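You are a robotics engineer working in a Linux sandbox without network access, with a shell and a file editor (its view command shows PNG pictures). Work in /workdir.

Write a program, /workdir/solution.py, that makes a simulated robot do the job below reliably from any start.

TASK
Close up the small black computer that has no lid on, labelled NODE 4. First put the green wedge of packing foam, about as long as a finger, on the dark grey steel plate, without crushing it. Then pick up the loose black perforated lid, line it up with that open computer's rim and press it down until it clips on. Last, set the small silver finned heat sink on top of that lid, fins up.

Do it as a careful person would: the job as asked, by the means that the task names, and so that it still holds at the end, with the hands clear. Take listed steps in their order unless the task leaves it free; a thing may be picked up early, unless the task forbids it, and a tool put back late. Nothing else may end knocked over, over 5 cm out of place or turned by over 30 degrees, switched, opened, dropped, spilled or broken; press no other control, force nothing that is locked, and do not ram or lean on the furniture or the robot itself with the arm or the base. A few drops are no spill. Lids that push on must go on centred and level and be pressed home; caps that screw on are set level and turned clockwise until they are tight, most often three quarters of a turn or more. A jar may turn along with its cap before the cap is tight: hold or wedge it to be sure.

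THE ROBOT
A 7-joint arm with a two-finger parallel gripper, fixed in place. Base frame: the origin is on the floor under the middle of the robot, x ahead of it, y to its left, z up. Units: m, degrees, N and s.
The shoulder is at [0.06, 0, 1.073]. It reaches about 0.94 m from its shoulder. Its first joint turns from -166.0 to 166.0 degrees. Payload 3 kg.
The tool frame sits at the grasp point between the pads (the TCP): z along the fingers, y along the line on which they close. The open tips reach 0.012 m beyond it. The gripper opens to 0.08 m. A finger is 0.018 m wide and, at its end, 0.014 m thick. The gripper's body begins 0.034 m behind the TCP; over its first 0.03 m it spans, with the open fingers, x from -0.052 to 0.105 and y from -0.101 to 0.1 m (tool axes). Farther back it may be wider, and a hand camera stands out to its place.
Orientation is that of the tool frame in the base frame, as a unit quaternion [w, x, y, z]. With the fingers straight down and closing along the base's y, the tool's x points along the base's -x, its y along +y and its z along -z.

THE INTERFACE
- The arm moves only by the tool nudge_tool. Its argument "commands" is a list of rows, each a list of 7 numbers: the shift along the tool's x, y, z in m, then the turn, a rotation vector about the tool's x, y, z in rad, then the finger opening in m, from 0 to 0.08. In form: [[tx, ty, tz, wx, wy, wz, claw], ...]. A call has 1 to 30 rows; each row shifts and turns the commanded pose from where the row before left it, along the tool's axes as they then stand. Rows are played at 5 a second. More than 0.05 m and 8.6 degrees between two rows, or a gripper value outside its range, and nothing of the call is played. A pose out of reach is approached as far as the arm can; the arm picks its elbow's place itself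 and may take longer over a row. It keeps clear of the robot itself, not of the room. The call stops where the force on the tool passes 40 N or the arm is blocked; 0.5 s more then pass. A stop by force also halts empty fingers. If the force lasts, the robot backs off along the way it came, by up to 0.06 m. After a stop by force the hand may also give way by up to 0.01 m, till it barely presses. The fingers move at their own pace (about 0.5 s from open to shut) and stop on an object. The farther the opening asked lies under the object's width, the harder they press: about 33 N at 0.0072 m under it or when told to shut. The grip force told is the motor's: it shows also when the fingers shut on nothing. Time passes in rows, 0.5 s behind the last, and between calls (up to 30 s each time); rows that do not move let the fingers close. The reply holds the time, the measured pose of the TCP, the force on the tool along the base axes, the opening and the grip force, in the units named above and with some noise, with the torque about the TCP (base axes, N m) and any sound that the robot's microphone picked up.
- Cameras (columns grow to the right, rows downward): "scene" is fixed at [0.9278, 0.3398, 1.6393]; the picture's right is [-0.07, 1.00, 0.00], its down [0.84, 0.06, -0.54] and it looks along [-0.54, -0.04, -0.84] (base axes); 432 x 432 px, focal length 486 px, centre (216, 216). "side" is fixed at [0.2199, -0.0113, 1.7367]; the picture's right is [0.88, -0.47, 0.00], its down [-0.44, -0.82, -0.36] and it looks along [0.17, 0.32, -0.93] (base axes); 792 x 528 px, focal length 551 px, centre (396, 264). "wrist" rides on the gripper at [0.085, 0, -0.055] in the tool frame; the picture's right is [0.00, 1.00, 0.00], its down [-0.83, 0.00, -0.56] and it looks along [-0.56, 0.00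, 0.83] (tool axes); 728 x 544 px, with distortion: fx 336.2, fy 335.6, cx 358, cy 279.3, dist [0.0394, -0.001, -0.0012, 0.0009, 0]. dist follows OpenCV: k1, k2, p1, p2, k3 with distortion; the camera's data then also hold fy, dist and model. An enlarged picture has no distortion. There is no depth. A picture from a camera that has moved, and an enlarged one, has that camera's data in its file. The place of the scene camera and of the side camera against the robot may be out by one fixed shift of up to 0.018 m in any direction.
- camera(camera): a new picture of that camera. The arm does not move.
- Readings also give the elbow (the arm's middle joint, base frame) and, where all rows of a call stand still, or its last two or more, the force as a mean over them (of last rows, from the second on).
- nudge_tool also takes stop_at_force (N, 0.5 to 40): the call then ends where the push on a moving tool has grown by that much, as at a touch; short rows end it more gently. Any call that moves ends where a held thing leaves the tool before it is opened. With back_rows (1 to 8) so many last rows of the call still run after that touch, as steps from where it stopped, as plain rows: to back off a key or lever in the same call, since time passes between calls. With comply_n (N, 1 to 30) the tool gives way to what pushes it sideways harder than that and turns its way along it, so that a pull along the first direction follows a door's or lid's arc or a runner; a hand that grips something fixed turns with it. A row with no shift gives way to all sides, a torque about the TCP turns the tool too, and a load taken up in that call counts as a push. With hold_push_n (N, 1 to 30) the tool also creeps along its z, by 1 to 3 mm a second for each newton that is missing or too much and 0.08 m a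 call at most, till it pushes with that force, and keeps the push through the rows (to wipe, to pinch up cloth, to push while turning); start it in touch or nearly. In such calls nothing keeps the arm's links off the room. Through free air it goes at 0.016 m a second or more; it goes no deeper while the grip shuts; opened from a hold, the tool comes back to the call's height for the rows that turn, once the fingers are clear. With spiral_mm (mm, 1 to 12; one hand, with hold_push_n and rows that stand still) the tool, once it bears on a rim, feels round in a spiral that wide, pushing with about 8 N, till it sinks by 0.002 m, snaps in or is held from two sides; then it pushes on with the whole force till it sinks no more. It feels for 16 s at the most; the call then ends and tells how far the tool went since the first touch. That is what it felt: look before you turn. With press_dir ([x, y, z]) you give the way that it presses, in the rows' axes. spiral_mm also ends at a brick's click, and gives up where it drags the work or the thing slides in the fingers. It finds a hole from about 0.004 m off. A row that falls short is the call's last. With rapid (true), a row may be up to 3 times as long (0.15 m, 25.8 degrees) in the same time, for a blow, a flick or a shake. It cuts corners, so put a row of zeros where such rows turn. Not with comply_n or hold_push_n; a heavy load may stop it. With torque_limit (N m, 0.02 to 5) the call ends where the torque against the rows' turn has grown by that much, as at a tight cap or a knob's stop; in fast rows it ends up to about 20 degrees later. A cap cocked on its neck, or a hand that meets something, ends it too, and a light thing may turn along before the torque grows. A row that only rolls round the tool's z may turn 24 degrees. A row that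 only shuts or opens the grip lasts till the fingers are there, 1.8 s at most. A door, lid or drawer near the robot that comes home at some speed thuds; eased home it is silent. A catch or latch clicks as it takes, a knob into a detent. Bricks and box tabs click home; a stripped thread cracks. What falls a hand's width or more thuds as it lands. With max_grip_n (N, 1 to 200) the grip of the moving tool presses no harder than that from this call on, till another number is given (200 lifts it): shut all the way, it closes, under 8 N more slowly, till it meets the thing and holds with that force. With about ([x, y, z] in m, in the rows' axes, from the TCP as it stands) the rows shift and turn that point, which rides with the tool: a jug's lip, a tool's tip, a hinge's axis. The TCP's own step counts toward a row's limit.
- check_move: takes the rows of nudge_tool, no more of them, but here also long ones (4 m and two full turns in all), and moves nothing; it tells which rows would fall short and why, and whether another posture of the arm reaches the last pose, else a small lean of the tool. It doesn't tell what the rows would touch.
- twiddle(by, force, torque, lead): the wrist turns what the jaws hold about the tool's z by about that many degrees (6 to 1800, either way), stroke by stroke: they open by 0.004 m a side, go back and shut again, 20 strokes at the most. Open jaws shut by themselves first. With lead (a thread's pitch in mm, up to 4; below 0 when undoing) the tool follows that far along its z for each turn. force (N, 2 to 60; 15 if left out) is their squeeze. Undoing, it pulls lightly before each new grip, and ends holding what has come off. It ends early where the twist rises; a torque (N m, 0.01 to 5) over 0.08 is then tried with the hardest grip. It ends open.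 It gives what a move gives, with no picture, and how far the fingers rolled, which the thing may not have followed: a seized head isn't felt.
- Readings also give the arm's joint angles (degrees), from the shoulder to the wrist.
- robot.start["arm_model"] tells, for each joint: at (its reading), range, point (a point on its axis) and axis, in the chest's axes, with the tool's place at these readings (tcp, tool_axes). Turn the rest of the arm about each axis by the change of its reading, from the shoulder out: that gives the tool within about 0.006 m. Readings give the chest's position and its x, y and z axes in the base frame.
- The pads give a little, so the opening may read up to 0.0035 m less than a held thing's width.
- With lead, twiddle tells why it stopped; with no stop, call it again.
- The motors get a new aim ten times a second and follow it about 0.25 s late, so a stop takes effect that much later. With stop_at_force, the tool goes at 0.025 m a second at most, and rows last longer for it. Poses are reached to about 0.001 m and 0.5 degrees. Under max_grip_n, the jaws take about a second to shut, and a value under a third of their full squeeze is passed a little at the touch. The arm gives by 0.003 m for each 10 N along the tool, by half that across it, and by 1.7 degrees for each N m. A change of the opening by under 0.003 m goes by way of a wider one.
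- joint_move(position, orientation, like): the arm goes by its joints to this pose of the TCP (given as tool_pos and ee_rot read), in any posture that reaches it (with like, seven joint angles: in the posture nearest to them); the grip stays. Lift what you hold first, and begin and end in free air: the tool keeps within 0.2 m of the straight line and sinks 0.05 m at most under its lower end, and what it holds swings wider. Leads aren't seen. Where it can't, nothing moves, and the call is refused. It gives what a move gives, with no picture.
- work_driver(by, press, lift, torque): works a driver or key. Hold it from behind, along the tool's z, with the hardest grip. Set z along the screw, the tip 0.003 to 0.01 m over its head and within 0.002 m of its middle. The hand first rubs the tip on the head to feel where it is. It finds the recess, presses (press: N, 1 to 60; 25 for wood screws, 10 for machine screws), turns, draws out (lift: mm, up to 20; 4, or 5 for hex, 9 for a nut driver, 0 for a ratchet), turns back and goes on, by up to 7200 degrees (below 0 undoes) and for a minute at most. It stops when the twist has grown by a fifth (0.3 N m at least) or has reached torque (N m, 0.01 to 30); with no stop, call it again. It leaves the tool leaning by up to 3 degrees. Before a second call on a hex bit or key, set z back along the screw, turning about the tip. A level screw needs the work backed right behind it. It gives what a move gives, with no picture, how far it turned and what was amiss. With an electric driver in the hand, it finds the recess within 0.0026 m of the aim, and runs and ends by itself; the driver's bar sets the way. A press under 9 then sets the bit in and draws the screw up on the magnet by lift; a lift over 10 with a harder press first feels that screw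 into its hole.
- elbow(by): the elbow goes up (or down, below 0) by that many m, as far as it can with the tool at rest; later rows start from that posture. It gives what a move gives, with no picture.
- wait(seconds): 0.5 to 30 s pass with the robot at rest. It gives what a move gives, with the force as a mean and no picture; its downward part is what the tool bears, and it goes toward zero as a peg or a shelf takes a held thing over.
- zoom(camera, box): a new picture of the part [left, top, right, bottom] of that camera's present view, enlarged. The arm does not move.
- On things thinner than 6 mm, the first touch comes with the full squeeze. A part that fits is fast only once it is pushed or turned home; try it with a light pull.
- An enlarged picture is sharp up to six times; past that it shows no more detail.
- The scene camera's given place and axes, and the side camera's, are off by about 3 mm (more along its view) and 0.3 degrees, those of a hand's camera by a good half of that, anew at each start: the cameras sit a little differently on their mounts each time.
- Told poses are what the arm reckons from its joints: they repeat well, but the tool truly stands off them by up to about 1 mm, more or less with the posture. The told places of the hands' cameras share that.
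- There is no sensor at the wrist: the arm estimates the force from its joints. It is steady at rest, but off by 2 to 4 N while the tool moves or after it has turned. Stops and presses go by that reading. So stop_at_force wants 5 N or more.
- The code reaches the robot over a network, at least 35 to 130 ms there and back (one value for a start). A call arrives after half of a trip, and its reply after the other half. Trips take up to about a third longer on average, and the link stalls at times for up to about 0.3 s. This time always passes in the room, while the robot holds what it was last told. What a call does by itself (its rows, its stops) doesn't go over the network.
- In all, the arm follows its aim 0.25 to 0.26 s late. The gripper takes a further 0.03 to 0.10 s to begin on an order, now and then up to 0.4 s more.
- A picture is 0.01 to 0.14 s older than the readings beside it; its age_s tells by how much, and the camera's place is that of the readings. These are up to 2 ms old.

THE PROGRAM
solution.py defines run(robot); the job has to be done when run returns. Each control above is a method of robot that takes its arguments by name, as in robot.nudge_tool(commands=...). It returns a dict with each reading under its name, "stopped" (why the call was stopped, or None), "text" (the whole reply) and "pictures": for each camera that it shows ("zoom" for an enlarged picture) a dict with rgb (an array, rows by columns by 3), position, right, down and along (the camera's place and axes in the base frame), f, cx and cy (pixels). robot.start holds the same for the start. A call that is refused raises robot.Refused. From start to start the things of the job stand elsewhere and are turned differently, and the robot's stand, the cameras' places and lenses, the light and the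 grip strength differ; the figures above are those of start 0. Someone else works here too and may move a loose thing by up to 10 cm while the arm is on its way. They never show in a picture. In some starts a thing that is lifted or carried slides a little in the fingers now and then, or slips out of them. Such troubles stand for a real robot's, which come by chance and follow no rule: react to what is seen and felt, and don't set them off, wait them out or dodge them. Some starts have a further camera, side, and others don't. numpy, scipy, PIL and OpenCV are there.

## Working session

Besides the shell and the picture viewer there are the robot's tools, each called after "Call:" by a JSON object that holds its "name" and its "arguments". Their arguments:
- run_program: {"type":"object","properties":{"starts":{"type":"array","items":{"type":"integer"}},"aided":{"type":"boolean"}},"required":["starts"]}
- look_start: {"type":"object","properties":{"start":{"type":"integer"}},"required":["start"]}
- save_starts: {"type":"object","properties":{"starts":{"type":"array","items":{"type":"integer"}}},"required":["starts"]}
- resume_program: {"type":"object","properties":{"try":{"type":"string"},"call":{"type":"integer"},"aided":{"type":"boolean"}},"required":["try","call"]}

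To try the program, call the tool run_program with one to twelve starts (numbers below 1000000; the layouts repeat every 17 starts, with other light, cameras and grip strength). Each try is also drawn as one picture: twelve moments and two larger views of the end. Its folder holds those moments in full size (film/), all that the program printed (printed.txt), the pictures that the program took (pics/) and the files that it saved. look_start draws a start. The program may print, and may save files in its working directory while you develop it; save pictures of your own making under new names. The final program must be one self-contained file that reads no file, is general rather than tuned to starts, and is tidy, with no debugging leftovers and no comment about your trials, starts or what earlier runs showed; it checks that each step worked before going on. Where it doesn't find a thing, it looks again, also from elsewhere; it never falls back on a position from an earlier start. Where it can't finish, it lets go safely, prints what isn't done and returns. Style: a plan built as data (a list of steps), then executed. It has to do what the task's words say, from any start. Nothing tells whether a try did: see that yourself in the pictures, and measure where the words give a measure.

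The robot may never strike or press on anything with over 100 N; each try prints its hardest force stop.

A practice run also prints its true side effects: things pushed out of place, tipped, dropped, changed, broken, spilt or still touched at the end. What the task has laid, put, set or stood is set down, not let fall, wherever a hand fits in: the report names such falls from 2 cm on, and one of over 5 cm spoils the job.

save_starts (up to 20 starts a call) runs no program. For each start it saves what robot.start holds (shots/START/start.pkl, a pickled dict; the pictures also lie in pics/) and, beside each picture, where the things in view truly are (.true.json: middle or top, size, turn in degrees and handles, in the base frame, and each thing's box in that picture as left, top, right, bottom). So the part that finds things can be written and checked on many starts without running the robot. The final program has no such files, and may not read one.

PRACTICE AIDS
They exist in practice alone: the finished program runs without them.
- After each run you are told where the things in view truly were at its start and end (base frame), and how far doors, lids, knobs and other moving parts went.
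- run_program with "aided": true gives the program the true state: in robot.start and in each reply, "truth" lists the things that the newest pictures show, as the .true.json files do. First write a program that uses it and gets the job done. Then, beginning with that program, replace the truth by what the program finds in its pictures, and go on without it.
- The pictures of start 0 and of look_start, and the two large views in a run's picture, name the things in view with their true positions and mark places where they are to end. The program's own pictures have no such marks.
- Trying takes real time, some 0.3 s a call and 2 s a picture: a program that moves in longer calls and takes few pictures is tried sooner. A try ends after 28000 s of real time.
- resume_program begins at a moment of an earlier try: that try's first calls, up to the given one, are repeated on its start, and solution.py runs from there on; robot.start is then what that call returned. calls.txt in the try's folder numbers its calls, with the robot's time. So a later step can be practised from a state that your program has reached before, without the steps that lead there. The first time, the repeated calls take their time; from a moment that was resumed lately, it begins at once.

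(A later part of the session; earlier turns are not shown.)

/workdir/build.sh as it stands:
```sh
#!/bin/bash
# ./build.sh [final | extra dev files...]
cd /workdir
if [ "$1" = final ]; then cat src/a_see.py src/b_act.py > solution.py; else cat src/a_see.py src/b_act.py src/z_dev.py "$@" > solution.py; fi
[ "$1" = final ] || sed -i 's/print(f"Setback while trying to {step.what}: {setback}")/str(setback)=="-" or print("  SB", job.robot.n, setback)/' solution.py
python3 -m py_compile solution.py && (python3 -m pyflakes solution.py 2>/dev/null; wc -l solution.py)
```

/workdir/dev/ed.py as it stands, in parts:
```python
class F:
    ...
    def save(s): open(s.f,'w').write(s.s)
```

Call:
{"name": "run_program", "arguments": {"starts": [601,602,603,604,605,606,607,608,609,610,611,612]}}

```text
start 601: the program ran to its end; ended at 257 s after 184 calls; force stops 0; side effects: none; picture: runs/057_start601/film.png
truly, at the start (base frame, m): foam wedge middle [0.696, 0.34, 0.835], turned -91.0 degrees; steel plate middle [0.335, 0.125, 0.782], turned 120.0 degrees; studded computer middle [0.71, 0.333, 0.817], turned 87.0 degrees; heat sink middle [0.584, 0.537, 0.785], turned -51.0 degrees; black computer lid middle [0.43, 0.3, 0.782], turned -90.0 degrees
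truly, at the end (base frame, m): foam wedge middle [0.343, 0.121, 0.794], turned 172.0 degrees; steel plate middle [0.335, 0.125, 0.782], turned 120.0 degrees; studded computer middle [0.712, 0.333, 0.817], turned 87.0 degrees; heat sink middle [0.712, 0.335, 0.838], turned -3.0 degrees; black computer lid middle [0.712, 0.333, 0.831], turned -94.0 degrees; router power plug middle [0.673, 0.41, 0.813], turned -92.0 degrees; node 4 power button middle [0.69, 0.287, 0.82], slid to -0.0 (shut 0.0, open 0.001); memory card middle [0.709, 0.291, 0.809], turned 177.0 degrees; router reset button middle [0.719, 0.397, 0.819], slid to -0.0 (shut 0.0, open 0.001); mini router middle [0.712, 0.427, 0.817], turned -92.0 degrees; node 3 power button middle [0.701, 0.468, 0.82], slid to -0.0 (shut 0.0, open 0.001); adapter lead plug middle [0.752, 0.297, 0.813], turned 87.0 degrees; black computer lid middle [0.721, 0.515, 0.831], turned 88.0 degrees; studded computer middle [0.721, 0.515, 0.817], turned 88.0 degrees; adapter lead plug middle [0.79, 0.387, 0.813], turned -92.0 degrees; adapter lead plug middle [0.763, 0.48, 0.813], turned 88.0 degrees
truly, parts that move: power strip switch turns from -11 (shut) to 11 (open) degrees: -11 at the start, -11 to -11 on the way, -11 at the end; node 2 cooling fan turns from 0 (shut) to 360 (open) degrees: -0 at the start, -0 to -0 on the way, -0 at the end; node 4 power button slides from 0 (shut) to 1 (open) mm: -0 at the start, -0 to -0 on the way, -0 at the end; router reset button slides from 0 (shut) to 1 (open) mm: -0 at the start, -0 to -0 on the way, -0 at the end; node 3 power button slides from 0 (shut) to 1 (open) mm: -0 at the start, -0 to -0 on the way, -0 at the end
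Setback while trying to put the foam wedge on the steel plate: the fingers lost their hold on the foam wedge
Setback while trying to clip the lid onto the open computer: the fingers lost their hold on the lid
Setback while trying to clip the lid onto the open computer: the lid did not go into the rim
Setback while trying to clip the lid onto the open computer: the lid did not go into the rim
Setback while trying to clip the lid onto the open computer: the lid did not go into the rim
Setback while trying to clip the lid onto the open computer: the lid did not go into the rim
Setback while trying to set the heat sink on the lid, fins up: the fingers lost their hold on the heat sink
Done: the wedge is on the plate, the lid is clipped on and the heat sink stands on it.

start 602: the program ran to its end; ended at 161 s after 118 calls; force stops 0; side effects: none; picture: runs/057_start602/film.png
truly, at the start (base frame, m): foam wedge middle [0.21, 0.746, 0.835], turned -1.0 degrees; steel plate middle [0.532, 0.355, 0.782], turned 153.0 degrees; studded computer middle [0.217, 0.76, 0.817], turned 177.0 degrees; heat sink middle [0.177, 0.368, 0.785], turned -17.0 degrees; black computer lid middle [0.25, 0.48, 0.782], turned 0.0 degrees; thin foam sliver middle [-0.135, 0.619, 0.781], turned 0.0 degrees; router power lead middle [-0.122, 0.735, 0.796]; black computer lid middle [0.035, 0.77, 0.831], turned 178.0 degrees; studded computer middle [0.035, 0.77, 0.817], turned 178.0 degrees; short usb lead middle [-0.206, 0.831, 0.79]; short lead power plug middle [-0.034, 0.845, 0.813], turned -3.0 degrees; small video plug middle [-0.02, 0.842, 0.813], turned -3.0 degrees; router power plug middle [0.14, 0.722, 0.813], turned -2.0 degrees; adapter lead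 plug middle [0.071, 0.812, 0.813], turned 178.0 degrees; mini router middle [0.123, 0.761, 0.817], turned -2.0 degrees; clear computer lid middle [-0.01, 0.887, 0.828], turned -3.0 degrees
truly, at the end (base frame, m): foam wedge middle [0.528, 0.364, 0.794], turned -59.0 degrees; steel plate middle [0.532, 0.355, 0.782], turned 153.0 degrees; studded computer middle [0.218, 0.76, 0.817], turned 177.0 degrees; heat sink middle [0.22, 0.76, 0.838], turned 88.0 degrees; black computer lid middle [0.218, 0.76, 0.831], turned -2.0 degrees; router power plug middle [0.141, 0.723, 0.813], turned -2.0 degrees; node 4 power button middle [0.265, 0.738, 0.82], slid to -0.0 (shut 0.0, open 0.001); memory card middle [0.26, 0.758, 0.809], turned -93.0 degrees; router reset button middle [0.153, 0.769, 0.819], slid to -0.0 (shut 0.0, open 0.001); mini router middle [0.123, 0.761, 0.817], turned -2.0 degrees; node 3 power button middle [0.082, 0.75, 0.82], slid to -0.0 (shut 0.0, open 0.001); adapter lead plug middle [0.254, 0.8, 0.813], turned 177.0 degrees; black computer lid middle [0.035, 0.771, 0.831], turned 178.0 degrees; studded computer middle [0.035, 0.771, 0.817], turned 178.0 degrees; adapter lead plug middle [0.164, 0.839, 0.813], turned -2.0 degrees; adapter lead plug middle [0.071, 0.812, 0.813], turned 178.0 degrees
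truly, parts that move: node 2 cooling fan turns from 0 (shut) to 360 (open) degrees: -0 at the start, -0 to -0 on the way, -0 at the end; node 4 power button slides from 0 (shut) to 1 (open) mm: -0 at the start, -0 to -0 on the way, -0 at the end; router reset button slides from 0 (shut) to 1 (open) mm: -0 at the start, -0 to -0 on the way, -0 at the end; node 3 power button slides from 0 (shut) to 1 (open) mm: -0 at the start, -0 to -0 on the way, -0 at the end
Done: the wedge is on the plate, the lid is clipped on and the heat sink stands on it.

start 603: the program ran to its end; ended at 145 s after 89 calls; force stops 0; side effects: none; picture: runs/057_start603/film.png
truly, at the start (base frame, m): foam wedge middle [0.39, -0.696, 0.835], turned 179.0 degrees; steel plate middle [0.151, -0.26, 0.782], turned -87.0 degrees; studded computer middle [0.383, -0.71, 0.817], turned -3.0 degrees; heat sink middle [0.289, -0.546, 0.785], turned -177.0 degrees; black computer lid middle [0.35, -0.43, 0.782], turned 180.0 degrees
truly, at the end (base frame, m): foam wedge middle [0.146, -0.265, 0.794], turned 77.0 degrees; steel plate middle [0.151, -0.26, 0.782], turned -87.0 degrees; studded computer middle [0.383, -0.712, 0.817], turned -3.0 degrees; heat sink middle [0.379, -0.712, 0.838], turned -93.0 degrees; black computer lid middle [0.383, -0.712, 0.831], turned 177.0 degrees; router power plug middle [0.459, -0.673, 0.813], turned 178.0 degrees; node 4 power button middle [0.336, -0.691, 0.82], slid to -0.0 (shut 0.0, open 0.001); memory card middle [0.341, -0.71, 0.809], turned 87.0 degrees; router reset button middle [0.447, -0.719, 0.819], slid to -0.0 (shut 0.0, open 0.001); mini router middle [0.477, -0.712, 0.817], turned 178.0 degrees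; node 3 power button middle [0.518, -0.701, 0.82], slid to -0.0 (shut 0.0, open 0.001); foam crumb middle [0.202, -0.588, 0.781], turned 131.0 degrees; adapter lead plug middle [0.347, -0.753, 0.813], turned -3.0 degrees; black computer lid middle [0.565, -0.721, 0.831], turned -2.0 degrees; studded computer middle [0.565, -0.721, 0.817], turned -2.0 degrees; adapter lead plug middle [0.436, -0.789, 0.813], turned 178.0 degrees
truly, parts that move: node 4 power button slides from 0 (shut) to 1 (open) mm: -0 at the start, -0 to -0 on the way, -0 at the end; router reset button slides from 0 (shut) to 1 (open) mm: -0 at the start, -0 to -0 on the way, -0 at the end; node 3 power button slides from 0 (shut) to 1 (open) mm: -0 at the start, -0 to -0 on the way, -0 at the end; node 2 cooling fan turns from 0 (shut) to 360 (open) degrees: -0 at the start, -0 to -0 on the way, -0 at the end
Done: the wedge is on the plate, the lid is clipped on and the heat sink stands on it.

start 604: the program ran to its end; ended at 127 s after 86 calls; force stops 0; side effects: none; picture: runs/057_start604/film.png
truly, at the start (base frame, m): foam wedge middle [0.803, -0.252, 0.835], turned -136.0 degrees; steel plate middle [0.423, -0.208, 0.782], turned -110.0 degrees; studded computer middle [0.808, -0.267, 0.817], turned 42.0 degrees; heat sink middle [0.854, 0.146, 0.785], turned -64.0 degrees; black computer lid middle [0.587, -0.092, 0.782], turned -135.0 degrees
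truly, at the end (base frame, m): foam wedge middle [0.429, -0.204, 0.794], turned -141.0 degrees; steel plate middle [0.423, -0.208, 0.782], turned -110.0 degrees; studded computer middle [0.81, -0.267, 0.817], turned 42.0 degrees; heat sink middle [0.817, -0.261, 0.838], turned -48.0 degrees; black computer lid middle [0.81, -0.267, 0.831], turned -138.0 degrees; router power plug middle [0.836, -0.186, 0.813], turned -137.0 degrees; node 4 power button middle [0.762, -0.285, 0.82], slid to -0.0 (shut 0.0, open 0.001); memory card middle [0.779, -0.295, 0.809], turned 132.0 degrees; router reset button middle [0.859, -0.227, 0.819], slid to -0.0 (shut 0.0, open 0.001); mini router middle [0.876, -0.201, 0.817], turned -137.0 degrees; node 3 power button middle [0.897, -0.164, 0.82], slid to -0.0 (shut 0.0, open 0.001); adapter lead plug middle [0.813, -0.321, 0.813], turned 42.0 degrees; black computer lid middle [0.945, -0.145, 0.831], turned 43.0 degrees; studded computer middle [0.945, -0.145, 0.817], turned 43.0 degrees; adapter lead plug middle [0.902, -0.284, 0.813], turned -137.0 degrees; adapter lead plug middle [0.949, -0.2, 0.813], turned 43.0 degrees
truly, parts that move: node 4 power button slides from 0 (shut) to 1 (open) mm: -0 at the start, -0 to -0 on the way, -0 at the end; node 2 cooling fan turns from 0 (shut) to 360 (open) degrees: -0 at the start, -0 to -0 on the way, -0 at the end; router reset button slides from 0 (shut) to 1 (open) mm: -0 at the start, -0 to -0 on the way, -0 at the end; node 3 power button slides from 0 (shut) to 1 (open) mm: -0 at the start, -0 to -0 on the way, -0 at the end
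Done: the wedge is on the plate, the lid is clipped on and the heat sink stands on it.

start 605: the program ran to its end; ended at 144 s after 112 calls; force stops 0; side effects: none; picture: runs/057_start605/film.png
truly, at the start (base frame, m): foam wedge middle [0.696, 0.29, 0.835], turned -91.0 degrees; steel plate middle [0.424, -0.003, 0.782], turned 10.0 degrees; studded computer middle [0.71, 0.283, 0.817], turned 87.0 degrees; heat sink middle [0.394, 0.618, 0.785], turned 154.0 degrees; black computer lid middle [0.43, 0.25, 0.782], turned -90.0 degrees; router power plug middle [0.672, 0.36, 0.813], turned -92.0 degrees; adapter lead plug middle [0.751, 0.246, 0.813], turned 87.0 degrees; mini router middle [0.711, 0.377, 0.817], turned -92.0 degrees; torn card scrap middle [0.758, 0.046, 0.783], its own corners [[0.752, 0.084, 0.783], [0.721, 0.04, 0.791], [0.769, 0.011, 0.786], [0.798, 0.054, 0.784]], 100% lying open; node 3 power button middle [0.7, 0.418, 0.82], slid to -0.0 (shut 0.0, open 0.001); dark foam shaving middle [0.791, 0.121, 0.781], turned -90.0 degrees; adapter lead plug middle [0.789, 0.336, 0.813], turned -92.0 degrees
truly, at the end (base frame, m): foam wedge middle [0.433, -0.008, 0.794], turned 157.0 degrees; steel plate middle [0.424, -0.003, 0.782], turned 10.0 degrees; studded computer middle [0.711, 0.283, 0.817], turned 87.0 degrees; heat sink middle [0.712, 0.28, 0.838], turned 177.0 degrees; black computer lid middle [0.711, 0.283, 0.831], turned -92.0 degrees; router power plug middle [0.673, 0.36, 0.813], turned -92.0 degrees; node 4 power button middle [0.69, 0.236, 0.82], slid to -0.0 (shut 0.0, open 0.001); memory card middle [0.709, 0.24, 0.809], turned 177.0 degrees; router reset button middle [0.719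, 0.347, 0.819], slid to -0.0 (shut 0.0, open 0.001); mini router middle [0.712, 0.377, 0.817], turned -92.0 degrees; node 3 power button middle [0.7, 0.418, 0.82], slid to -0.0 (shut 0.0, open 0.001); adapter lead plug middle [0.752, 0.246, 0.813], turned 87.0 degrees; black computer lid middle [0.721, 0.465, 0.831], turned 88.0 degrees; studded computer middle [0.721, 0.465, 0.817], turned 88.0 degrees; adapter lead plug middle [0.789, 0.336, 0.813], turned -92.0 degrees; adapter lead plug middle [0.762, 0.429, 0.813], turned 88.0 degrees
truly, parts that move: node 3 power button slides from 0 (shut) to 1 (open) mm: -0 at the start, -0 to -0 on the way, -0 at the end; node 2 cooling fan turns from 0 (shut) to 360 (open) degrees: -0 at the start, -0 to -0 on the way, -0 at the end; router reset button slides from 0 (shut) to 1 (open) mm: -0 at the start, -0 to -0 on the way, -0 at the end; node 4 power button slides from 0 (shut) to 1 (open) mm: -0 at the start, -0 to -0 on the way, -0 at the end
Done: the wedge is on the plate, the lid is clipped on and the heat sink stands on it.

start 606: the program ran to its end; ended at 132 s after 87 calls; force stops 0; side effects: none; picture: runs/057_start606/film.png
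truly, at the start (base frame, m): foam wedge middle [0.39, -0.696, 0.835], turned 179.0 degrees; steel plate middle [-0.004, -0.581, 0.782], turned -158.0 degrees; studded computer middle [0.383, -0.71, 0.817], turned -3.0 degrees; heat sink middle [0.282, -0.487, 0.785], turned 48.0 degrees; black computer lid middle [0.35, -0.43, 0.782], turned -180.0 degrees; torn card scrap middle [0.146, -0.758, 0.783], its own corners [[0.184, -0.752, 0.783], [0.14, -0.721, 0.791], [0.111, -0.769, 0.786], [0.154, -0.798, 0.784]], 100% lying open; node 4 power button middle [0.336, -0.689, 0.82], slid to -0.0 (shut 0.0, open 0.001); adapter lead middle [0.155, -0.832, 0.793]; dark foam shaving middle [0.221, -0.791, 0.781], turned 180.0 degrees
truly, at the end (base frame, m): foam wedge middle [0.002, -0.584, 0.794], turned 169.0 degrees; steel plate middle [-0.004, -0.581, 0.782], turned -158.0 degrees; studded computer middle [0.383, -0.711, 0.817], turned -3.0 degrees; heat sink middle [0.381, -0.71, 0.838], turned 88.0 degrees; black computer lid middle [0.383, -0.711, 0.83], turned 177.0 degrees; router power plug middle [0.46, -0.673, 0.813], turned 178.0 degrees; node 4 power button middle [0.336, -0.69, 0.82], slid to -0.0 (shut 0.0, open 0.001); memory card middle [0.341, -0.709, 0.809], turned 87.0 degrees; router reset button middle [0.447, -0.718, 0.819], slid to -0.0 (shut 0.0, open 0.001); mini router middle [0.477, -0.711, 0.817], turned 178.0 degrees; node 3 power button middle [0.518, -0.7, 0.82], slid to -0.0 (shut 0.0, open 0.001); foam crumb middle [0.202, -0.588, 0.781], turned 131.0 degrees; adapter lead plug middle [0.347, -0.752, 0.813], turned -3.0 degrees; black computer lid middle [0.565, -0.721, 0.831], turned -2.0 degrees; studded computer middle [0.565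, -0.721, 0.817], turned -2.0 degrees; adapter lead plug middle [0.437, -0.789, 0.813], turned 178.0 degrees
truly, parts that move: node 4 power button slides from 0 (shut) to 1 (open) mm: -0 at the start, -0 to -0 on the way, -0 at the end; router reset button slides from 0 (shut) to 1 (open) mm: -0 at the start, -0 to -0 on the way, -0 at the end; node 2 cooling fan turns from 0 (shut) to 360 (open) degrees: -0 at the start, -0 to -0 on the way, -0 at the end; node 3 power button slides from 0 (shut) to 1 (open) mm: -0 at the start, -0 to -0 on the way, -0 at the end
Done: the wedge is on the plate, the lid is clipped on and the heat sink stands on it.

start 607: the program ran to its end; ended at 333 s after 222 calls; force stops 0; side effects: none; picture: runs/057_start607/film.png
truly, at the start (base frame, m): foam wedge middle [0.31, 0.746, 0.835], turned -1.0 degrees; steel plate middle [0.51, 0.39, 0.782], turned 23.0 degrees; studded computer middle [0.317, 0.76, 0.817], turned 177.0 degrees; heat sink middle [0.18, 0.483, 0.785], turned -61.0 degrees; black computer lid middle [0.35, 0.48, 0.782], turned 0.0 degrees; router power plug middle [0.24, 0.722, 0.813], turned -2.0 degrees; mini router middle [0.223, 0.761, 0.817], turned -2.0 degrees; adapter lead plug middle [0.354, 0.801, 0.813], turned 177.0 degrees
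truly, at the end (base frame, m): foam wedge middle [0.502, 0.391, 0.794], turned -11.0 degrees; steel plate middle [0.51, 0.39, 0.782], turned 23.0 degrees; studded computer middle [0.318, 0.761, 0.817], turned 177.0 degrees; heat sink middle [0.317, 0.761, 0.838], turned -93.0 degrees; black computer lid middle [0.318, 0.761, 0.831], turned -3.0 degrees; foam crumb middle [0.421, 0.573, 0.781], turned -37.0 degrees; router power plug middle [0.241, 0.723, 0.813], turned -2.0 degrees; node 4 power button middle [0.365, 0.74, 0.82], slid to -0.0 (shut 0.0, open 0.001); memory card middle [0.36, 0.759, 0.809], turned -93.0 degrees; router reset button middle [0.254, 0.768, 0.819], slid to -0.0 (shut 0.0, open 0.001); mini router middle [0.223, 0.761, 0.817], turned -2.0 degrees; node 3 power button middle [0.183, 0.75, 0.82], slid to -0.0 (shut 0.0, open 0.001); adapter lead plug middle [0.354, 0.802, 0.813], turned 177.0 degrees; black computer lid middle [0.135, 0.77, 0.831], turned 178.0 degrees; studded computer middle [0.135, 0.77, 0.817], turned 178.0 degrees; adapter lead plug middle [0.264, 0.839, 0.813], turned -2.0 degrees
truly, parts that move: node 2 cooling fan turns from 0 (shut) to 360 (open) degrees: -0 at the start, -0 to -0 on the way, -0 at the end; node 4 power button slides from 0 (shut) to 1 (open) mm: -0 at the start, -0 to -0 on the way, -0 at the end; router reset button slides from 0 (shut) to 1 (open) mm: -0 at the start, -0 to -0 on the way, -0 at the end; node 3 power button slides from 0 (shut) to 1 (open) mm: -0 at the start, -0 to -0 on the way, -0 at the end
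Setback while trying to put the foam wedge on the steel plate: the fingers lost their hold on the foam wedge
Setback while trying to clip the lid onto the open computer: the fingers lost their hold on the lid
Setback while trying to clip the lid onto the open computer: the lid lay where the fingers could not get round it
Setback while trying to clip the lid onto the open computer: the lid lay where the fingers could not get round it
Setback while trying to clip the lid onto the open computer: the lid lay where the fingers could not get round it
Done: the wedge is on the plate, the lid is clipped on and the heat sink stands on it.

start 608: the program ran to its end; ended at 170 s after 123 calls; force stops 0; side effects: none; picture: runs/057_start608/film.png
truly, at the start (base frame, m): foam wedge middle [0.746, 0.34, 0.835], turned -91.0 degrees; steel plate middle [0.36, 0.045, 0.782], turned 139.0 degrees; studded computer middle [0.76, 0.333, 0.817], turned 87.0 degrees; heat sink middle [0.493, 0.588, 0.785], turned 90.0 degrees; black computer lid middle [0.48, 0.3, 0.782], turned -90.0 degrees; router power plug middle [0.722, 0.409, 0.813], turned -92.0 degrees
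truly, at the end (base frame, m): foam wedge middle [0.364, 0.036, 0.794], turned 154.0 degrees; steel plate middle [0.36, 0.045, 0.782], turned 139.0 degrees; studded computer middle [0.758, 0.332, 0.817], turned 87.0 degrees; heat sink middle [0.758, 0.333, 0.838], turned -3.0 degrees; black computer lid middle [0.758, 0.332, 0.831], turned -93.0 degrees; router power plug middle [0.723, 0.41, 0.813], turned -92.0 degrees; node 4 power button middle [0.737, 0.285, 0.82], slid to -0.0 (shut 0.0, open 0.001); memory card middle [0.756, 0.29, 0.809], turned 177.0 degrees; router reset button middle [0.769, 0.397, 0.819], slid to -0.0 (shut 0.0, open 0.001); mini router middle [0.762, 0.427, 0.817], turned -92.0 degrees; node 3 power button middle [0.75, 0.468, 0.82], slid to -0.0 (shut 0.0, open 0.001); adapter lead plug middle [0.799, 0.295, 0.813], turned 87.0 degrees; black computer lid middle [0.771, 0.515, 0.831], turned 88.0 degrees; studded computer middle [0.771, 0.515, 0.817], turned 88.0 degrees; adapter lead plug middle [0.839, 0.386, 0.813], turned -92.0 degrees; adapter lead plug middle [0.812, 0.479, 0.813], turned 88.0 degrees
truly, parts that move: node 2 cooling fan turns from 0 (shut) to 360 (open) degrees: -0 at the start, -0 to -0 on the way, -0 at the end; node 4 power button slides from 0 (shut) to 1 (open) mm: -0 at the start, -0 to -0 on the way, -0 at the end; router reset button slides from 0 (shut) to 1 (open) mm: -0 at the start, -0 to -0 on the way, -0 at the end; node 3 power button slides from 0 (shut) to 1 (open) mm: -0 at the start, -0 to -0 on the way, -0 at the end; power strip switch turns from -11 (shut) to 11 (open) degrees: -11 at the start, -11 to -11 on the way, -11 at the end
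Done: the wedge is on the plate, the lid is clipped on and the heat sink stands on it.

start 609: the program ran to its end; ended at 126 s after 86 calls; force stops 0; side effects: none; picture: runs/057_start609/film.png
truly, at the start (base frame, m): foam wedge middle [0.696, 0.34, 0.835], turned -91.0 degrees; steel plate middle [0.49, 0.022, 0.782], turned -90.0 degrees; studded computer middle [0.71, 0.333, 0.817], turned 87.0 degrees; heat sink middle [0.426, 0.208, 0.785], turned 4.0 degrees; black computer lid middle [0.43, 0.3, 0.782], turned -90.0 degrees; router power plug middle [0.672, 0.41, 0.813], turned -92.0 degrees; adapter lead plug middle [0.751, 0.296, 0.813], turned 87.0 degrees; mini router middle [0.711, 0.427, 0.817], turned -92.0 degrees; node 3 power button middle [0.7, 0.468, 0.82], slid to -0.0 (shut 0.0, open 0.001)
truly, at the end (base frame, m): foam wedge middle [0.495, 0.026, 0.794], turned -122.0 degrees; steel plate middle [0.49, 0.022, 0.782], turned -90.0 degrees; studded computer middle [0.71, 0.333, 0.817], turned 87.0 degrees; heat sink middle [0.71, 0.331, 0.838], turned -1.0 degrees; black computer lid middle [0.71, 0.333, 0.831], turned -91.0 degrees; node 4 power button middle [0.689, 0.286, 0.82], slid to -0.0 (shut 0.0, open 0.001); router power plug middle [0.673, 0.41, 0.813], turned -92.0 degrees; memory card middle [0.708, 0.291, 0.809], turned 177.0 degrees; router reset button middle [0.719, 0.397, 0.819], slid to -0.0 (shut 0.0, open 0.001); mini router middle [0.711, 0.427, 0.817], turned -92.0 degrees; node 3 power button middle [0.7, 0.468, 0.82], slid to -0.0 (shut 0.0, open 0.001); adapter lead plug middle [0.751, 0.297, 0.813], turned 87.0 degrees; black computer lid middle [0.721, 0.515, 0.831],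 turned 88.0 degrees; adapter lead plug middle [0.789, 0.387, 0.813], turned -92.0 degrees; studded computer middle [0.721, 0.515, 0.817], turned 88.0 degrees; adapter lead plug middle [0.762, 0.479, 0.813], turned 88.0 degrees
truly, parts that move: node 3 power button slides from 0 (shut) to 1 (open) mm: -0 at the start, -0 to -0 on the way, -0 at the end; node 2 cooling fan turns from 0 (shut) to 360 (open) degrees: -0 at the start, -0 to -0 on the way, -0 at the end; node 4 power button slides from 0 (shut) to 1 (open) mm: -0 at the start, -0 to -0 on the way, -0 at the end; router reset button slides from 0 (shut) to 1 (open) mm: -0 at the start, -0 to -0 on the way, -0 at the end
Done: the wedge is on the plate, the lid is clipped on and the heat sink stands on it.

start 610: the program ran to its end; ended at 183 s after 132 calls; force stops 0; side effects: none; picture: runs/057_start610/film.png
truly, at the start (base frame, m): foam wedge middle [0.696, 0.34, 0.835], turned -91.0 degrees; steel plate middle [0.466, -0.007, 0.782], turned -158.0 degrees; studded computer middle [0.71, 0.333, 0.817], turned 87.0 degrees; heat sink middle [0.578, 0.379, 0.785], turned -94.0 degrees; black computer lid middle [0.43, 0.3, 0.782], turned -90.0 degrees; torn card scrap middle [0.758, 0.096, 0.783], its own corners [[0.752, 0.134, 0.783], [0.721, 0.09, 0.791], [0.769, 0.061, 0.786], [0.798, 0.104, 0.784]], 100% lying open; adapter lead plug middle [0.751, 0.296, 0.813], turned 87.0 degrees; dark foam shaving middle [0.791, 0.171, 0.781], turned -90.0 degrees; router power plug middle [0.672, 0.41, 0.813], turned -92.0 degrees
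truly, at the end (base frame, m): foam wedge middle [0.469, -0.012, 0.794], turned 168.0 degrees; steel plate middle [0.466, -0.007, 0.782], turned -159.0 degrees; studded computer middle [0.712, 0.333, 0.817], turned 87.0 degrees; heat sink middle [0.712, 0.331, 0.838], turned -3.0 degrees; black computer lid middle [0.712, 0.333, 0.831], turned -92.0 degrees; router power plug middle [0.673, 0.41, 0.813], turned -92.0 degrees; node 4 power button middle [0.69, 0.286, 0.82], slid to -0.0 (shut 0.0, open 0.001); memory card middle [0.71, 0.291, 0.809], turned 177.0 degrees; router reset button middle [0.719, 0.397, 0.819], slid to -0.0 (shut 0.0, open 0.001); mini router middle [0.712, 0.427, 0.817], turned -92.0 degrees; node 3 power button middle [0.7, 0.468, 0.82], slid to -0.0 (shut 0.0, open 0.001); adapter lead plug middle [0.753, 0.296, 0.813], turned 87.0 degrees; black computer lid middle [0.721, 0.515, 0.831], turned 88.0 degrees; studded computer middle [0.721, 0.515, 0.817], turned 88.0 degrees; adapter lead plug middle [0.789, 0.387, 0.813], turned -92.0 degrees; adapter lead plug middle [0.762, 0.48, 0.813], turned 88.0 degrees
truly, parts that move: node 4 power button slides from 0 (shut) to 1 (open) mm: -0 at the start, -0 to -0 on the way, -0 at the end; router reset button slides from 0 (shut) to 1 (open) mm: -0 at the start, -0 to -0 on the way, -0 at the end; node 2 cooling fan turns from 0 (shut) to 360 (open) degrees: -0 at the start, -0 to -0 on the way, -0 at the end; node 3 power button slides from 0 (shut) to 1 (open) mm: -0 at the start, -0 to -0 on the way, -0 at the end
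Setback while trying to put the foam wedge on the steel plate: the fingers lost their hold on the foam wedge
Done: the wedge is on the plate, the lid is clipped on and the heat sink stands on it.

start 611: the program ran to its end; ended at 320 s after 183 calls; force stops 0; side effects: foam wedge tipped; foam wedge on the floor; foam wedge was dropped, not set down; picture: runs/057_start611/film.png
truly, at the start (base frame, m): foam wedge middle [0.535, 0.591, 0.835], turned -46.0 degrees; steel plate middle [0.542, 0.123, 0.782], turned 42.0 degrees; studded computer middle [0.55, 0.596, 0.817], turned 132.0 degrees; heat sink middle [0.173, 0.393, 0.785], turned -114.0 degrees; black computer lid middle [0.375, 0.375, 0.782], turned -45.0 degrees; router power plug middle [0.468, 0.624, 0.813], turned -47.0 degrees; mini router middle [0.484, 0.663, 0.817], turned -47.0 degrees; node 3 power button middle [0.447, 0.684, 0.82], slid to -0.0 (shut 0.0, open 0.001); adapter lead plug middle [0.604, 0.599, 0.813], turned 132.0 degrees; memory card middle [0.457, 0.701, 0.809], turned -137.0 degrees; black computer lid middle [0.428, 0.732, 0.831], turned 133.0 degrees; studded computer middle [0.428, 0.732, 0.817], turned 133.0 degrees; adapter lead plug middle [0.567, 0.689, 0.813], turned -47.0 degrees; adapter lead plug middle [0.482, 0.736, 0.813], turned 133.0 degrees; clear computer lid middle [0.614, 0.703, 0.828], turned -47.0 degrees; node 2 cooling fan middle [0.608, 0.709, 0.823], turned to -0.0 degrees (shut 0.0, open 360.0)
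truly, at the end (base frame, m): foam wedge middle [0.256, -0.081, 0.006], turned 88.0 degrees; steel plate middle [0.542, 0.123, 0.782], turned 42.0 degrees; studded computer middle [0.55, 0.596, 0.817], turned 132.0 degrees; heat sink middle [0.173, 0.393, 0.785], turned -114.0 degrees; black computer lid middle [0.375, 0.375, 0.782], turned -45.0 degrees; router power plug middle [0.468, 0.624, 0.813], turned -47.0 degrees; router reset button middle [0.51, 0.647, 0.819], slid to -0.0 (shut 0.0, open 0.001); mini router middle [0.484, 0.663, 0.817], turned -47.0 degrees; node 3 power button middle [0.447, 0.684, 0.82], slid to -0.0 (shut 0.0, open 0.001); foam crumb middle [0.591, 0.382, 0.781], turned -94.0 degrees; adapter lead plug middle [0.604, 0.599, 0.813], turned 132.0 degrees; black computer lid middle [0.428, 0.732, 0.831], turned 133.0 degrees; studded computer middle [0.428, 0.732, 0.817], turned 133.0 degrees; adapter lead plug middle [0.567, 0.689, 0.813], turned -47.0 degrees; adapter lead plug middle [0.483, 0.736, 0.813], turned 133.0 degrees; clear computer lid middle [0.614, 0.703, 0.828], turned -47.0 degrees
truly, parts that move: node 3 power button slides from 0 (shut) to 1 (open) mm: -0 at the start, -0 to -0 on the way, -0 at the end; node 2 cooling fan turns from 0 (shut) to 360 (open) degrees: -0 at the start, -0 to -0 on the way, -0 at the end; node 4 power button slides from 0 (shut) to 1 (open) mm: -0 at the start, -0 to -0 on the way, -0 at the end; router reset button slides from 0 (shut) to 1 (open) mm: -0 at the start, -0 to -0 on the way, -0 at the end; power strip switch turns from -11 (shut) to 11 (open) degrees: -11 at the start, -11 to -11 on the way, -11 at the end; node 1 cooling fan turns from 0 (shut) to 360 (open) degrees: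 -0 at the start, -0 to -0 on the way, -0 at the end
Setback while trying to put the foam wedge on the steel plate: the fingers lost their hold on the foam wedge
Setback while trying to put the foam wedge on the steel plate: the fingers lost their hold on the foam wedge
Setback while trying to put the foam wedge on the steel plate: the foam wedge is nowhere to be seen
Setback while trying to put the foam wedge on the steel plate: the foam wedge is nowhere to be seen
Setback while trying to put the foam wedge on the steel plate: the foam wedge is nowhere to be seen
Setback while trying to put the foam wedge on the steel plate: the foam wedge is nowhere to be seen
Not done: put the foam wedge on the steel plate; clip the lid onto the open computer; see that the lid is on; set the heat sink on the lid, fins up; take the hand away.

start 612: the program ran to its end; ended at 144 s after 104 calls; force stops 0; side effects: none; picture: runs/057_start612/film.png
truly, at the start (base frame, m): foam wedge middle [0.696, 0.34, 0.835], turned -91.0 degrees; steel plate middle [0.358, 0.086, 0.782], turned 51.0 degrees; studded computer middle [0.71, 0.333, 0.817], turned 87.0 degrees; heat sink middle [0.399, 0.565, 0.785], turned -2.0 degrees; black computer lid middle [0.43, 0.3, 0.782], turned -90.0 degrees
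truly, at the end (base frame, m): foam wedge middle [0.367, 0.086, 0.794], turned -161.0 degrees; steel plate middle [0.358, 0.086, 0.782], turned 51.0 degrees; studded computer middle [0.711, 0.334, 0.817], turned 87.0 degrees; heat sink middle [0.712, 0.335, 0.838], turned -3.0 degrees; black computer lid middle [0.711, 0.334, 0.831], turned -93.0 degrees; router power plug middle [0.673, 0.41, 0.813], turned -92.0 degrees; node 4 power button middle [0.69, 0.287, 0.82], slid to -0.0 (shut 0.0, open 0.001); memory card middle [0.709, 0.292, 0.809], turned 177.0 degrees; router reset button middle [0.719, 0.397, 0.819], slid to -0.0 (shut 0.0, open 0.001); mini router middle [0.712, 0.427, 0.817], turned -92.0 degrees; node 3 power button middle [0.7, 0.468, 0.82], slid to -0.0 (shut 0.0, open 0.001); adapter lead plug middle [0.752, 0.297, 0.813], turned 87.0 degrees; black computer lid middle [0.721, 0.515, 0.831], turned 88.0 degrees; studded computer middle [0.721, 0.515, 0.817], turned 88.0 degrees; adapter lead plug middle [0.789, 0.387, 0.813], turned -92.0 degrees; adapter lead plug middle [0.762, 0.48, 0.813], turned 88.0 degrees
truly, parts that move: node 2 cooling fan turns from 0 (shut) to 360 (open) degrees: -0 at the start, -0 to -0 on the way, -0 at the end; node 3 power button slides from 0 (shut) to 1 (open) mm: -0 at the start, -0 to -0 on the way, -0 at the end; node 4 power button slides from 0 (shut) to 1 (open) mm: -0 at the start, -0 to -0 on the way, -0 at the end; router reset button slides from 0 (shut) to 1 (open) mm: -0 at the start, -0 to -0 on the way, -0 at the end
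Setback while trying to set the heat sink on the lid, fins up: the fingers lost their hold on the heat sink
Done: the wedge is on the plate, the lid is clipped on and the heat sink stands on it.
```

```bash
cd /workdir; ls runs/057_start611; ls runs/057_start611/pics | grep png | head -30 | tr '\n' ' '; sed -n 18,62p runs/057_start611/calls.txt | cut -c1-220
```

```text
calls.txt
film
film.png
pics
printed.txt
solution.py
000_scene.png 000_side.png 000_wrist.png 002_wrist.png 004_wrist.png 005_scene.png 007_wrist.png 010_wrist.png 012_wrist.png 013_scene.png 015_wrist.png 017_wrist.png 038_wrist.png 040_wrist.png 052_wrist.png 062_wrist.png 064_wrist.png 065_scene.png 066_side.png 069_wrist.png 071_wrist.png 074_scene.png 075_side.png 076_wrist.png 079_scene.png 080_side.png 081_wrist.png 084_scene.png 085_side.png 086_wrist.png 18 21.0 s nudge_tool
19 23.4 s nudge_tool
20 26.8 s nudge_tool
21 29.3 s nudge_tool
22 30.4 s nudge_tool
23 31.8 s nudge_tool
24 34.0 s nudge_tool
25 36.1 s nudge_tool
26 36.9 s nudge_tool
27 37.7 s nudge_tool
28 38.4 s nudge_tool
29 39.6 s nudge_tool
30 40.6 s nudge_tool
31 42.1 s nudge_tool
32 42.2 s camera
33 44.8 s nudge_tool
34 44.8 s camera
35 46.6 s nudge_tool
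36 49.8 s nudge_tool
37 52.3 s nudge_tool
38 55.5 s nudge_tool
39 57.9 s nudge_tool
40 59.5 s nudge_tool
41 61.1 s nudge_tool
42 65.3 s nudge_tool
43 65.3 s camera
44 66.3 s nudge_tool
45 67.0 s nudge_tool
46 67.8 s nudge_tool
47 68.6 s nudge_tool
48 69.7 s nudge_tool
49 70.7 s nudge_tool
50 71.9 s nudge_tool
51 72.0 s camera
52 75.4 s nudge_tool
53 75.4 s camera
54 75.5 s camera
55 77.0 s camera
56 82.4 s nudge_tool
57 82.5 s camera
58 85.9 s nudge_tool
59 86.0 s camera
60 90.8 s nudge_tool
61 90.8 s camera
62 92.2 s camera
```

View /workdir/runs/057_start611/film.png

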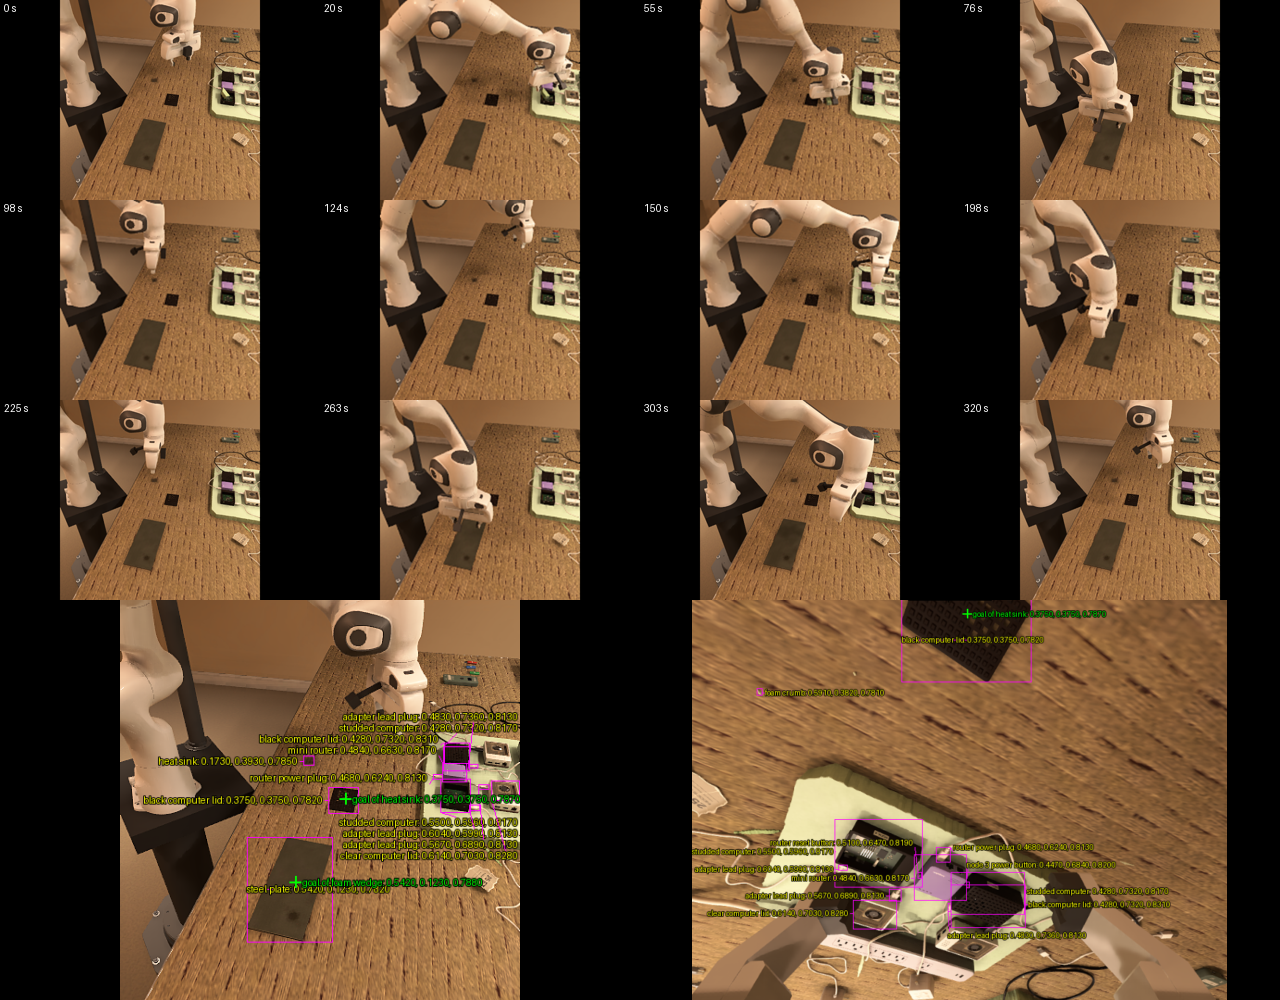

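```bash
cd /workdir; python3 -c "
from PIL import Image
import numpy as np
d='runs/057_start611/pics/'
ims=[np.array(Image.open(d+f+'_wrist.png').convert('RGB').resize((546,408))) for f in ('038','040','052','062')]
Image.fromarray(np.vstack([np.hstack(ims[:2]),np.hstack(ims[2:])])).save('pics/a.png')"; ./build.sh
```

```text
1588 solution.py
```

View /workdir/pics/a.png

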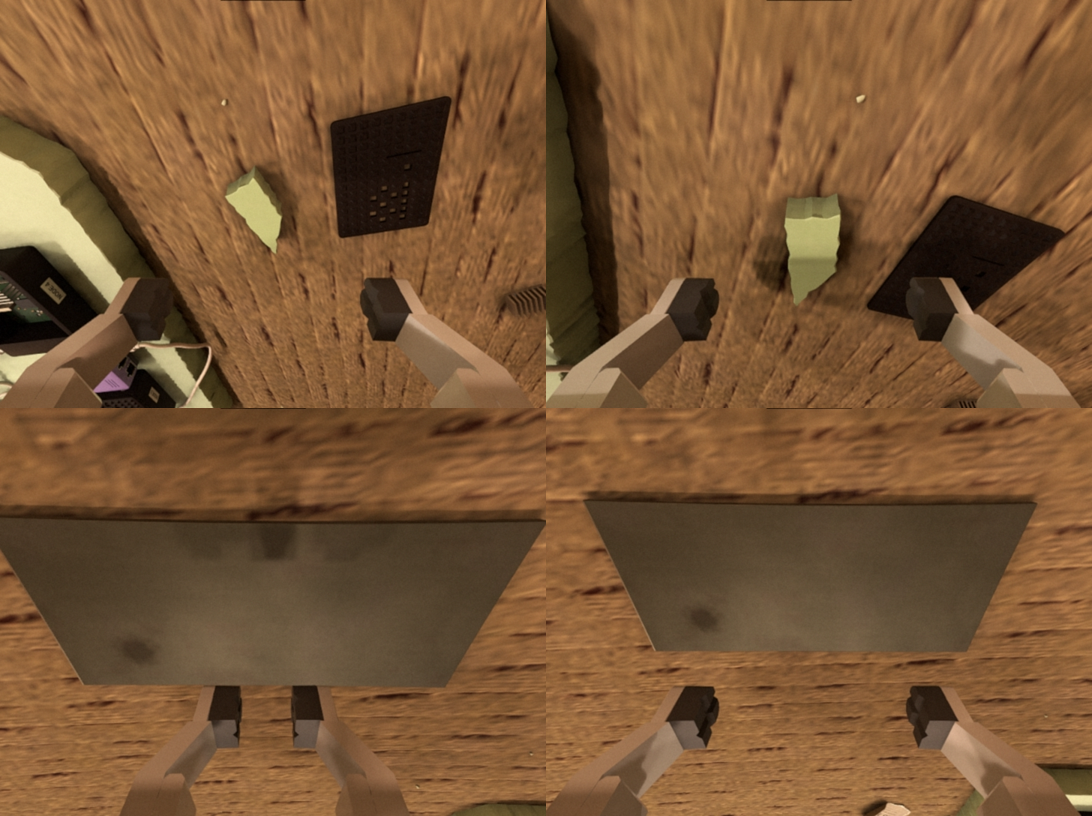

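Call:
{"name": "run_program", "arguments": {"starts": [611,601], "aided": true}}

```text
start 611: the program ran to its end; ended at 219 s after 143 calls; force stops 0; side effects: none; picture: runs/058_start611/film.png
truly, at the start (base frame, m): foam wedge middle [0.535, 0.591, 0.835], turned -46.0 degrees; steel plate middle [0.542, 0.123, 0.782], turned 42.0 degrees; studded computer middle [0.55, 0.596, 0.817], turned 132.0 degrees; heat sink middle [0.173, 0.393, 0.785], turned -114.0 degrees; black computer lid middle [0.375, 0.375, 0.782], turned -45.0 degrees; router power plug middle [0.468, 0.624, 0.813], turned -47.0 degrees; mini router middle [0.484, 0.663, 0.817], turned -47.0 degrees; node 3 power button middle [0.447, 0.684, 0.82], slid to -0.0 (shut 0.0, open 0.001); adapter lead plug middle [0.604, 0.599, 0.813], turned 132.0 degrees; memory card middle [0.457, 0.701, 0.809], turned -137.0 degrees; black computer lid middle [0.428, 0.732, 0.831], turned 133.0 degrees; studded computer middle [0.428, 0.732, 0.817], turned 133.0 degrees; adapter lead plug middle [0.567, 0.689, 0.813], turned -47.0 degrees; adapter lead plug middle [0.482, 0.736, 0.813], turned 133.0 degrees; clear computer lid middle [0.614, 0.703, 0.828], turned -47.0 degrees; node 2 cooling fan middle [0.608, 0.709, 0.823], turned to -0.0 degrees (shut 0.0, open 360.0)
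truly, at the end (base frame, m): foam wedge middle [0.55, 0.122, 0.794], turned -170.0 degrees; steel plate middle [0.542, 0.123, 0.782], turned 42.0 degrees; studded computer middle [0.551, 0.597, 0.817], turned 132.0 degrees; heat sink middle [0.552, 0.598, 0.838], turned -138.0 degrees; black computer lid middle [0.551, 0.597, 0.831], turned -48.0 degrees; router power plug middle [0.469, 0.624, 0.813], turned -47.0 degrees; mini router middle [0.484, 0.664, 0.817], turned -47.0 degrees
truly, parts that move: node 3 power button slides from 0 (shut) to 1 (open) mm: -0 at the start, -0 to -0 on the way, -0 at the end; node 2 cooling fan turns from 0 (shut) to 360 (open) degrees: -0 at the start, -0 to -0 on the way, -0 at the end; node 4 power button slides from 0 (shut) to 1 (open) mm: -0 at the start, -0 to -0 on the way, -0 at the end; router reset button slides from 0 (shut) to 1 (open) mm: -0 at the start, -0 to -0 on the way, -0 at the end
  SB 46 the fingers lost their hold on the lid
  SB 63 the lid lay where the fingers could not get round it
  SB 82 the fingers lost their hold on the lid
Done: the wedge is on the plate, the lid is clipped on and the heat sink stands on it.
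clock 216.6 calls 141 bench 0.7814 lens [ 1.6471  0.7259 -3.4376]

start 601: the program ran to its end; ended at 138 s after 89 calls; force stops 0; side effects: none; picture: runs/058_start601/film.png
truly, at the start (base frame, m): foam wedge middle [0.696, 0.34, 0.835], turned -91.0 degrees; steel plate middle [0.335, 0.125, 0.782], turned 120.0 degrees; studded computer middle [0.71, 0.333, 0.817], turned 87.0 degrees; heat sink middle [0.584, 0.537, 0.785], turned -51.0 degrees; black computer lid middle [0.43, 0.3, 0.782], turned -90.0 degrees
truly, at the end (base frame, m): foam wedge middle [0.344, 0.121, 0.794], turned 171.0 degrees; steel plate middle [0.335, 0.125, 0.782], turned 120.0 degrees; studded computer middle [0.712, 0.333, 0.817], turned 87.0 degrees; heat sink middle [0.713, 0.331, 0.838], turned -2.0 degrees; black computer lid middle [0.712, 0.333, 0.831], turned -93.0 degrees; router power plug middle [0.673, 0.41, 0.813], turned -92.0 degrees; mini router middle [0.712, 0.427, 0.817], turned -92.0 degrees; adapter lead plug middle [0.753, 0.296, 0.813], turned 87.0 degrees; node 3 power button middle [0.7, 0.468, 0.82], slid to -0.0 (shut 0.0, open 0.001)
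truly, parts that move: power strip switch turns from -11 (shut) to 11 (open) degrees: -11 at the start, -11 to -11 on the way, -11 at the end; node 2 cooling fan turns from 0 (shut) to 360 (open) degrees: -0 at the start, -0 to -0 on the way, -0 at the end; node 4 power button slides from 0 (shut) to 1 (open) mm: -0 at the start, -0 to -0 on the way, -0 at the end; router reset button slides from 0 (shut) to 1 (open) mm: -0 at the start, -0 to -0 on the way, -0 at the end; node 3 power button slides from 0 (shut) to 1 (open) mm: -0 at the start, -0 to -0 on the way, -0 at the end
Done: the wedge is on the plate, the lid is clipped on and the heat sink stands on it.
clock 135.2 calls 87 bench 0.7805 lens [-0.4698 -0.3445 -0.6523]
```

```bash
cd /workdir; cat > solution.py <<'E'
import numpy as np
def run(robot):
    def show(tag, r):
        w=[t for t in r.get('truth') or [] if t['name']=='foam wedge']
        print(tag, r.get('clock'), r.get('tool_pos'), r.get('ee_rot'), r.get('width'), r.get('gripper_force'), r.get('stopped'), r.get('heard'), [(t['centre'],t['yaw'],t['tilt']) for t in w])
    show('start', robot.start)
    for c in ('wrist','scene','side'): show(c, robot.camera(camera=c))
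    show('still', robot.nudge_tool(commands=[[0]*7]))
E
```

```text
(no output)
```

Call:
{"name": "resume_program", "arguments": {"try": "057_start611", "call": 41, "aided": true}}

```text
start 611: the program ran to its end; ended at 62 s after 4 calls; force stops 0; side effects: foam wedge is still touched; picture: runs/059_start611/film.png
truly, at the start (base frame, m): foam wedge middle [0.535, 0.591, 0.835], turned -46.0 degrees; steel plate middle [0.542, 0.123, 0.782], turned 42.0 degrees; studded computer middle [0.55, 0.596, 0.817], turned 132.0 degrees; heat sink middle [0.173, 0.393, 0.785], turned -114.0 degrees; black computer lid middle [0.375, 0.375, 0.782], turned -45.0 degrees; router power plug middle [0.468, 0.624, 0.813], turned -47.0 degrees; mini router middle [0.484, 0.663, 0.817], turned -47.0 degrees; node 3 power button middle [0.447, 0.684, 0.82], slid to -0.0 (shut 0.0, open 0.001); adapter lead plug middle [0.604, 0.599, 0.813], turned 132.0 degrees; memory card middle [0.457, 0.701, 0.809], turned -137.0 degrees; black computer lid middle [0.428, 0.732, 0.831], turned 133.0 degrees; studded computer middle [0.428, 0.732, 0.817], turned 133.0 degrees; adapter lead plug middle [0.567, 0.689, 0.813], turned -47.0 degrees; adapter lead plug middle [0.482, 0.736, 0.813], turned 133.0 degrees; clear computer lid middle [0.614, 0.703, 0.828], turned -47.0 degrees; node 2 cooling fan middle [0.608, 0.709, 0.823], turned to -0.0 degrees (shut 0.0, open 360.0)
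truly, at the end (base frame, m): foam wedge middle [0.437, 0.443, 0.824], turned -58.0 degrees; steel plate middle [0.542, 0.123, 0.782], turned 42.0 degrees; studded computer middle [0.55, 0.596, 0.817], turned 132.0 degrees; heat sink middle [0.173, 0.393, 0.785], turned -114.0 degrees; black computer lid middle [0.375, 0.375, 0.782], turned -45.0 degrees; foam crumb middle [0.491, 0.39, 0.781], turned -82.0 degrees; router power plug middle [0.468, 0.624, 0.813], turned -47.0 degrees; mini router middle [0.484, 0.663, 0.817], turned -47.0 degrees; adapter lead plug middle [0.604, 0.599, 0.813], turned 132.0 degrees; adapter lead plug middle [0.567, 0.689, 0.813], turned -47.0 degrees; black computer lid middle [0.428, 0.732, 0.831], turned 133.0 degrees; studded computer middle [0.428, 0.732, 0.817], turned 133.0 degrees; adapter lead plug middle [0.483, 0.736, 0.813], turned 133.0 degrees; dark foam shaving middle [0.722, 0.539, 0.781], turned -45.0 degrees; clear computer lid middle [0.614, 0.703, 0.828], turned -47.0 degrees; fan-cooled computer middle [0.621, 0.695, 0.817], turned -47.0 degrees
truly, parts that move: node 3 power button slides from 0 (shut) to 1 (open) mm: -0 at the start, -0 to -0 on the way, -0 at the end; node 2 cooling fan turns from 0 (shut) to 360 (open) degrees: -0 at the start, -0 to -0 on the way, -0 at the end
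start 61.1 [0.4372, 0.436, 0.827] [-0.002, 0.977, -0.215, 0.001] 0.0215 1.3 None None [([0.437, 0.443, 0.824], -58.0, 0)]
wrist None None None None None None None [([0.437, 0.443, 0.824], -58.0, 0)]
scene None None None None None None None [([0.437, 0.443, 0.824], -58.0, 0)]
side None None None None None None None [([0.437, 0.443, 0.824], -58.0, 0)]
still 62.1 [0.4372, 0.436, 0.8269] [-0.003, 0.977, -0.215, 0.002] 0.0211 1.0 None None [([0.437, 0.443, 0.824], -58.0, 0)]
```

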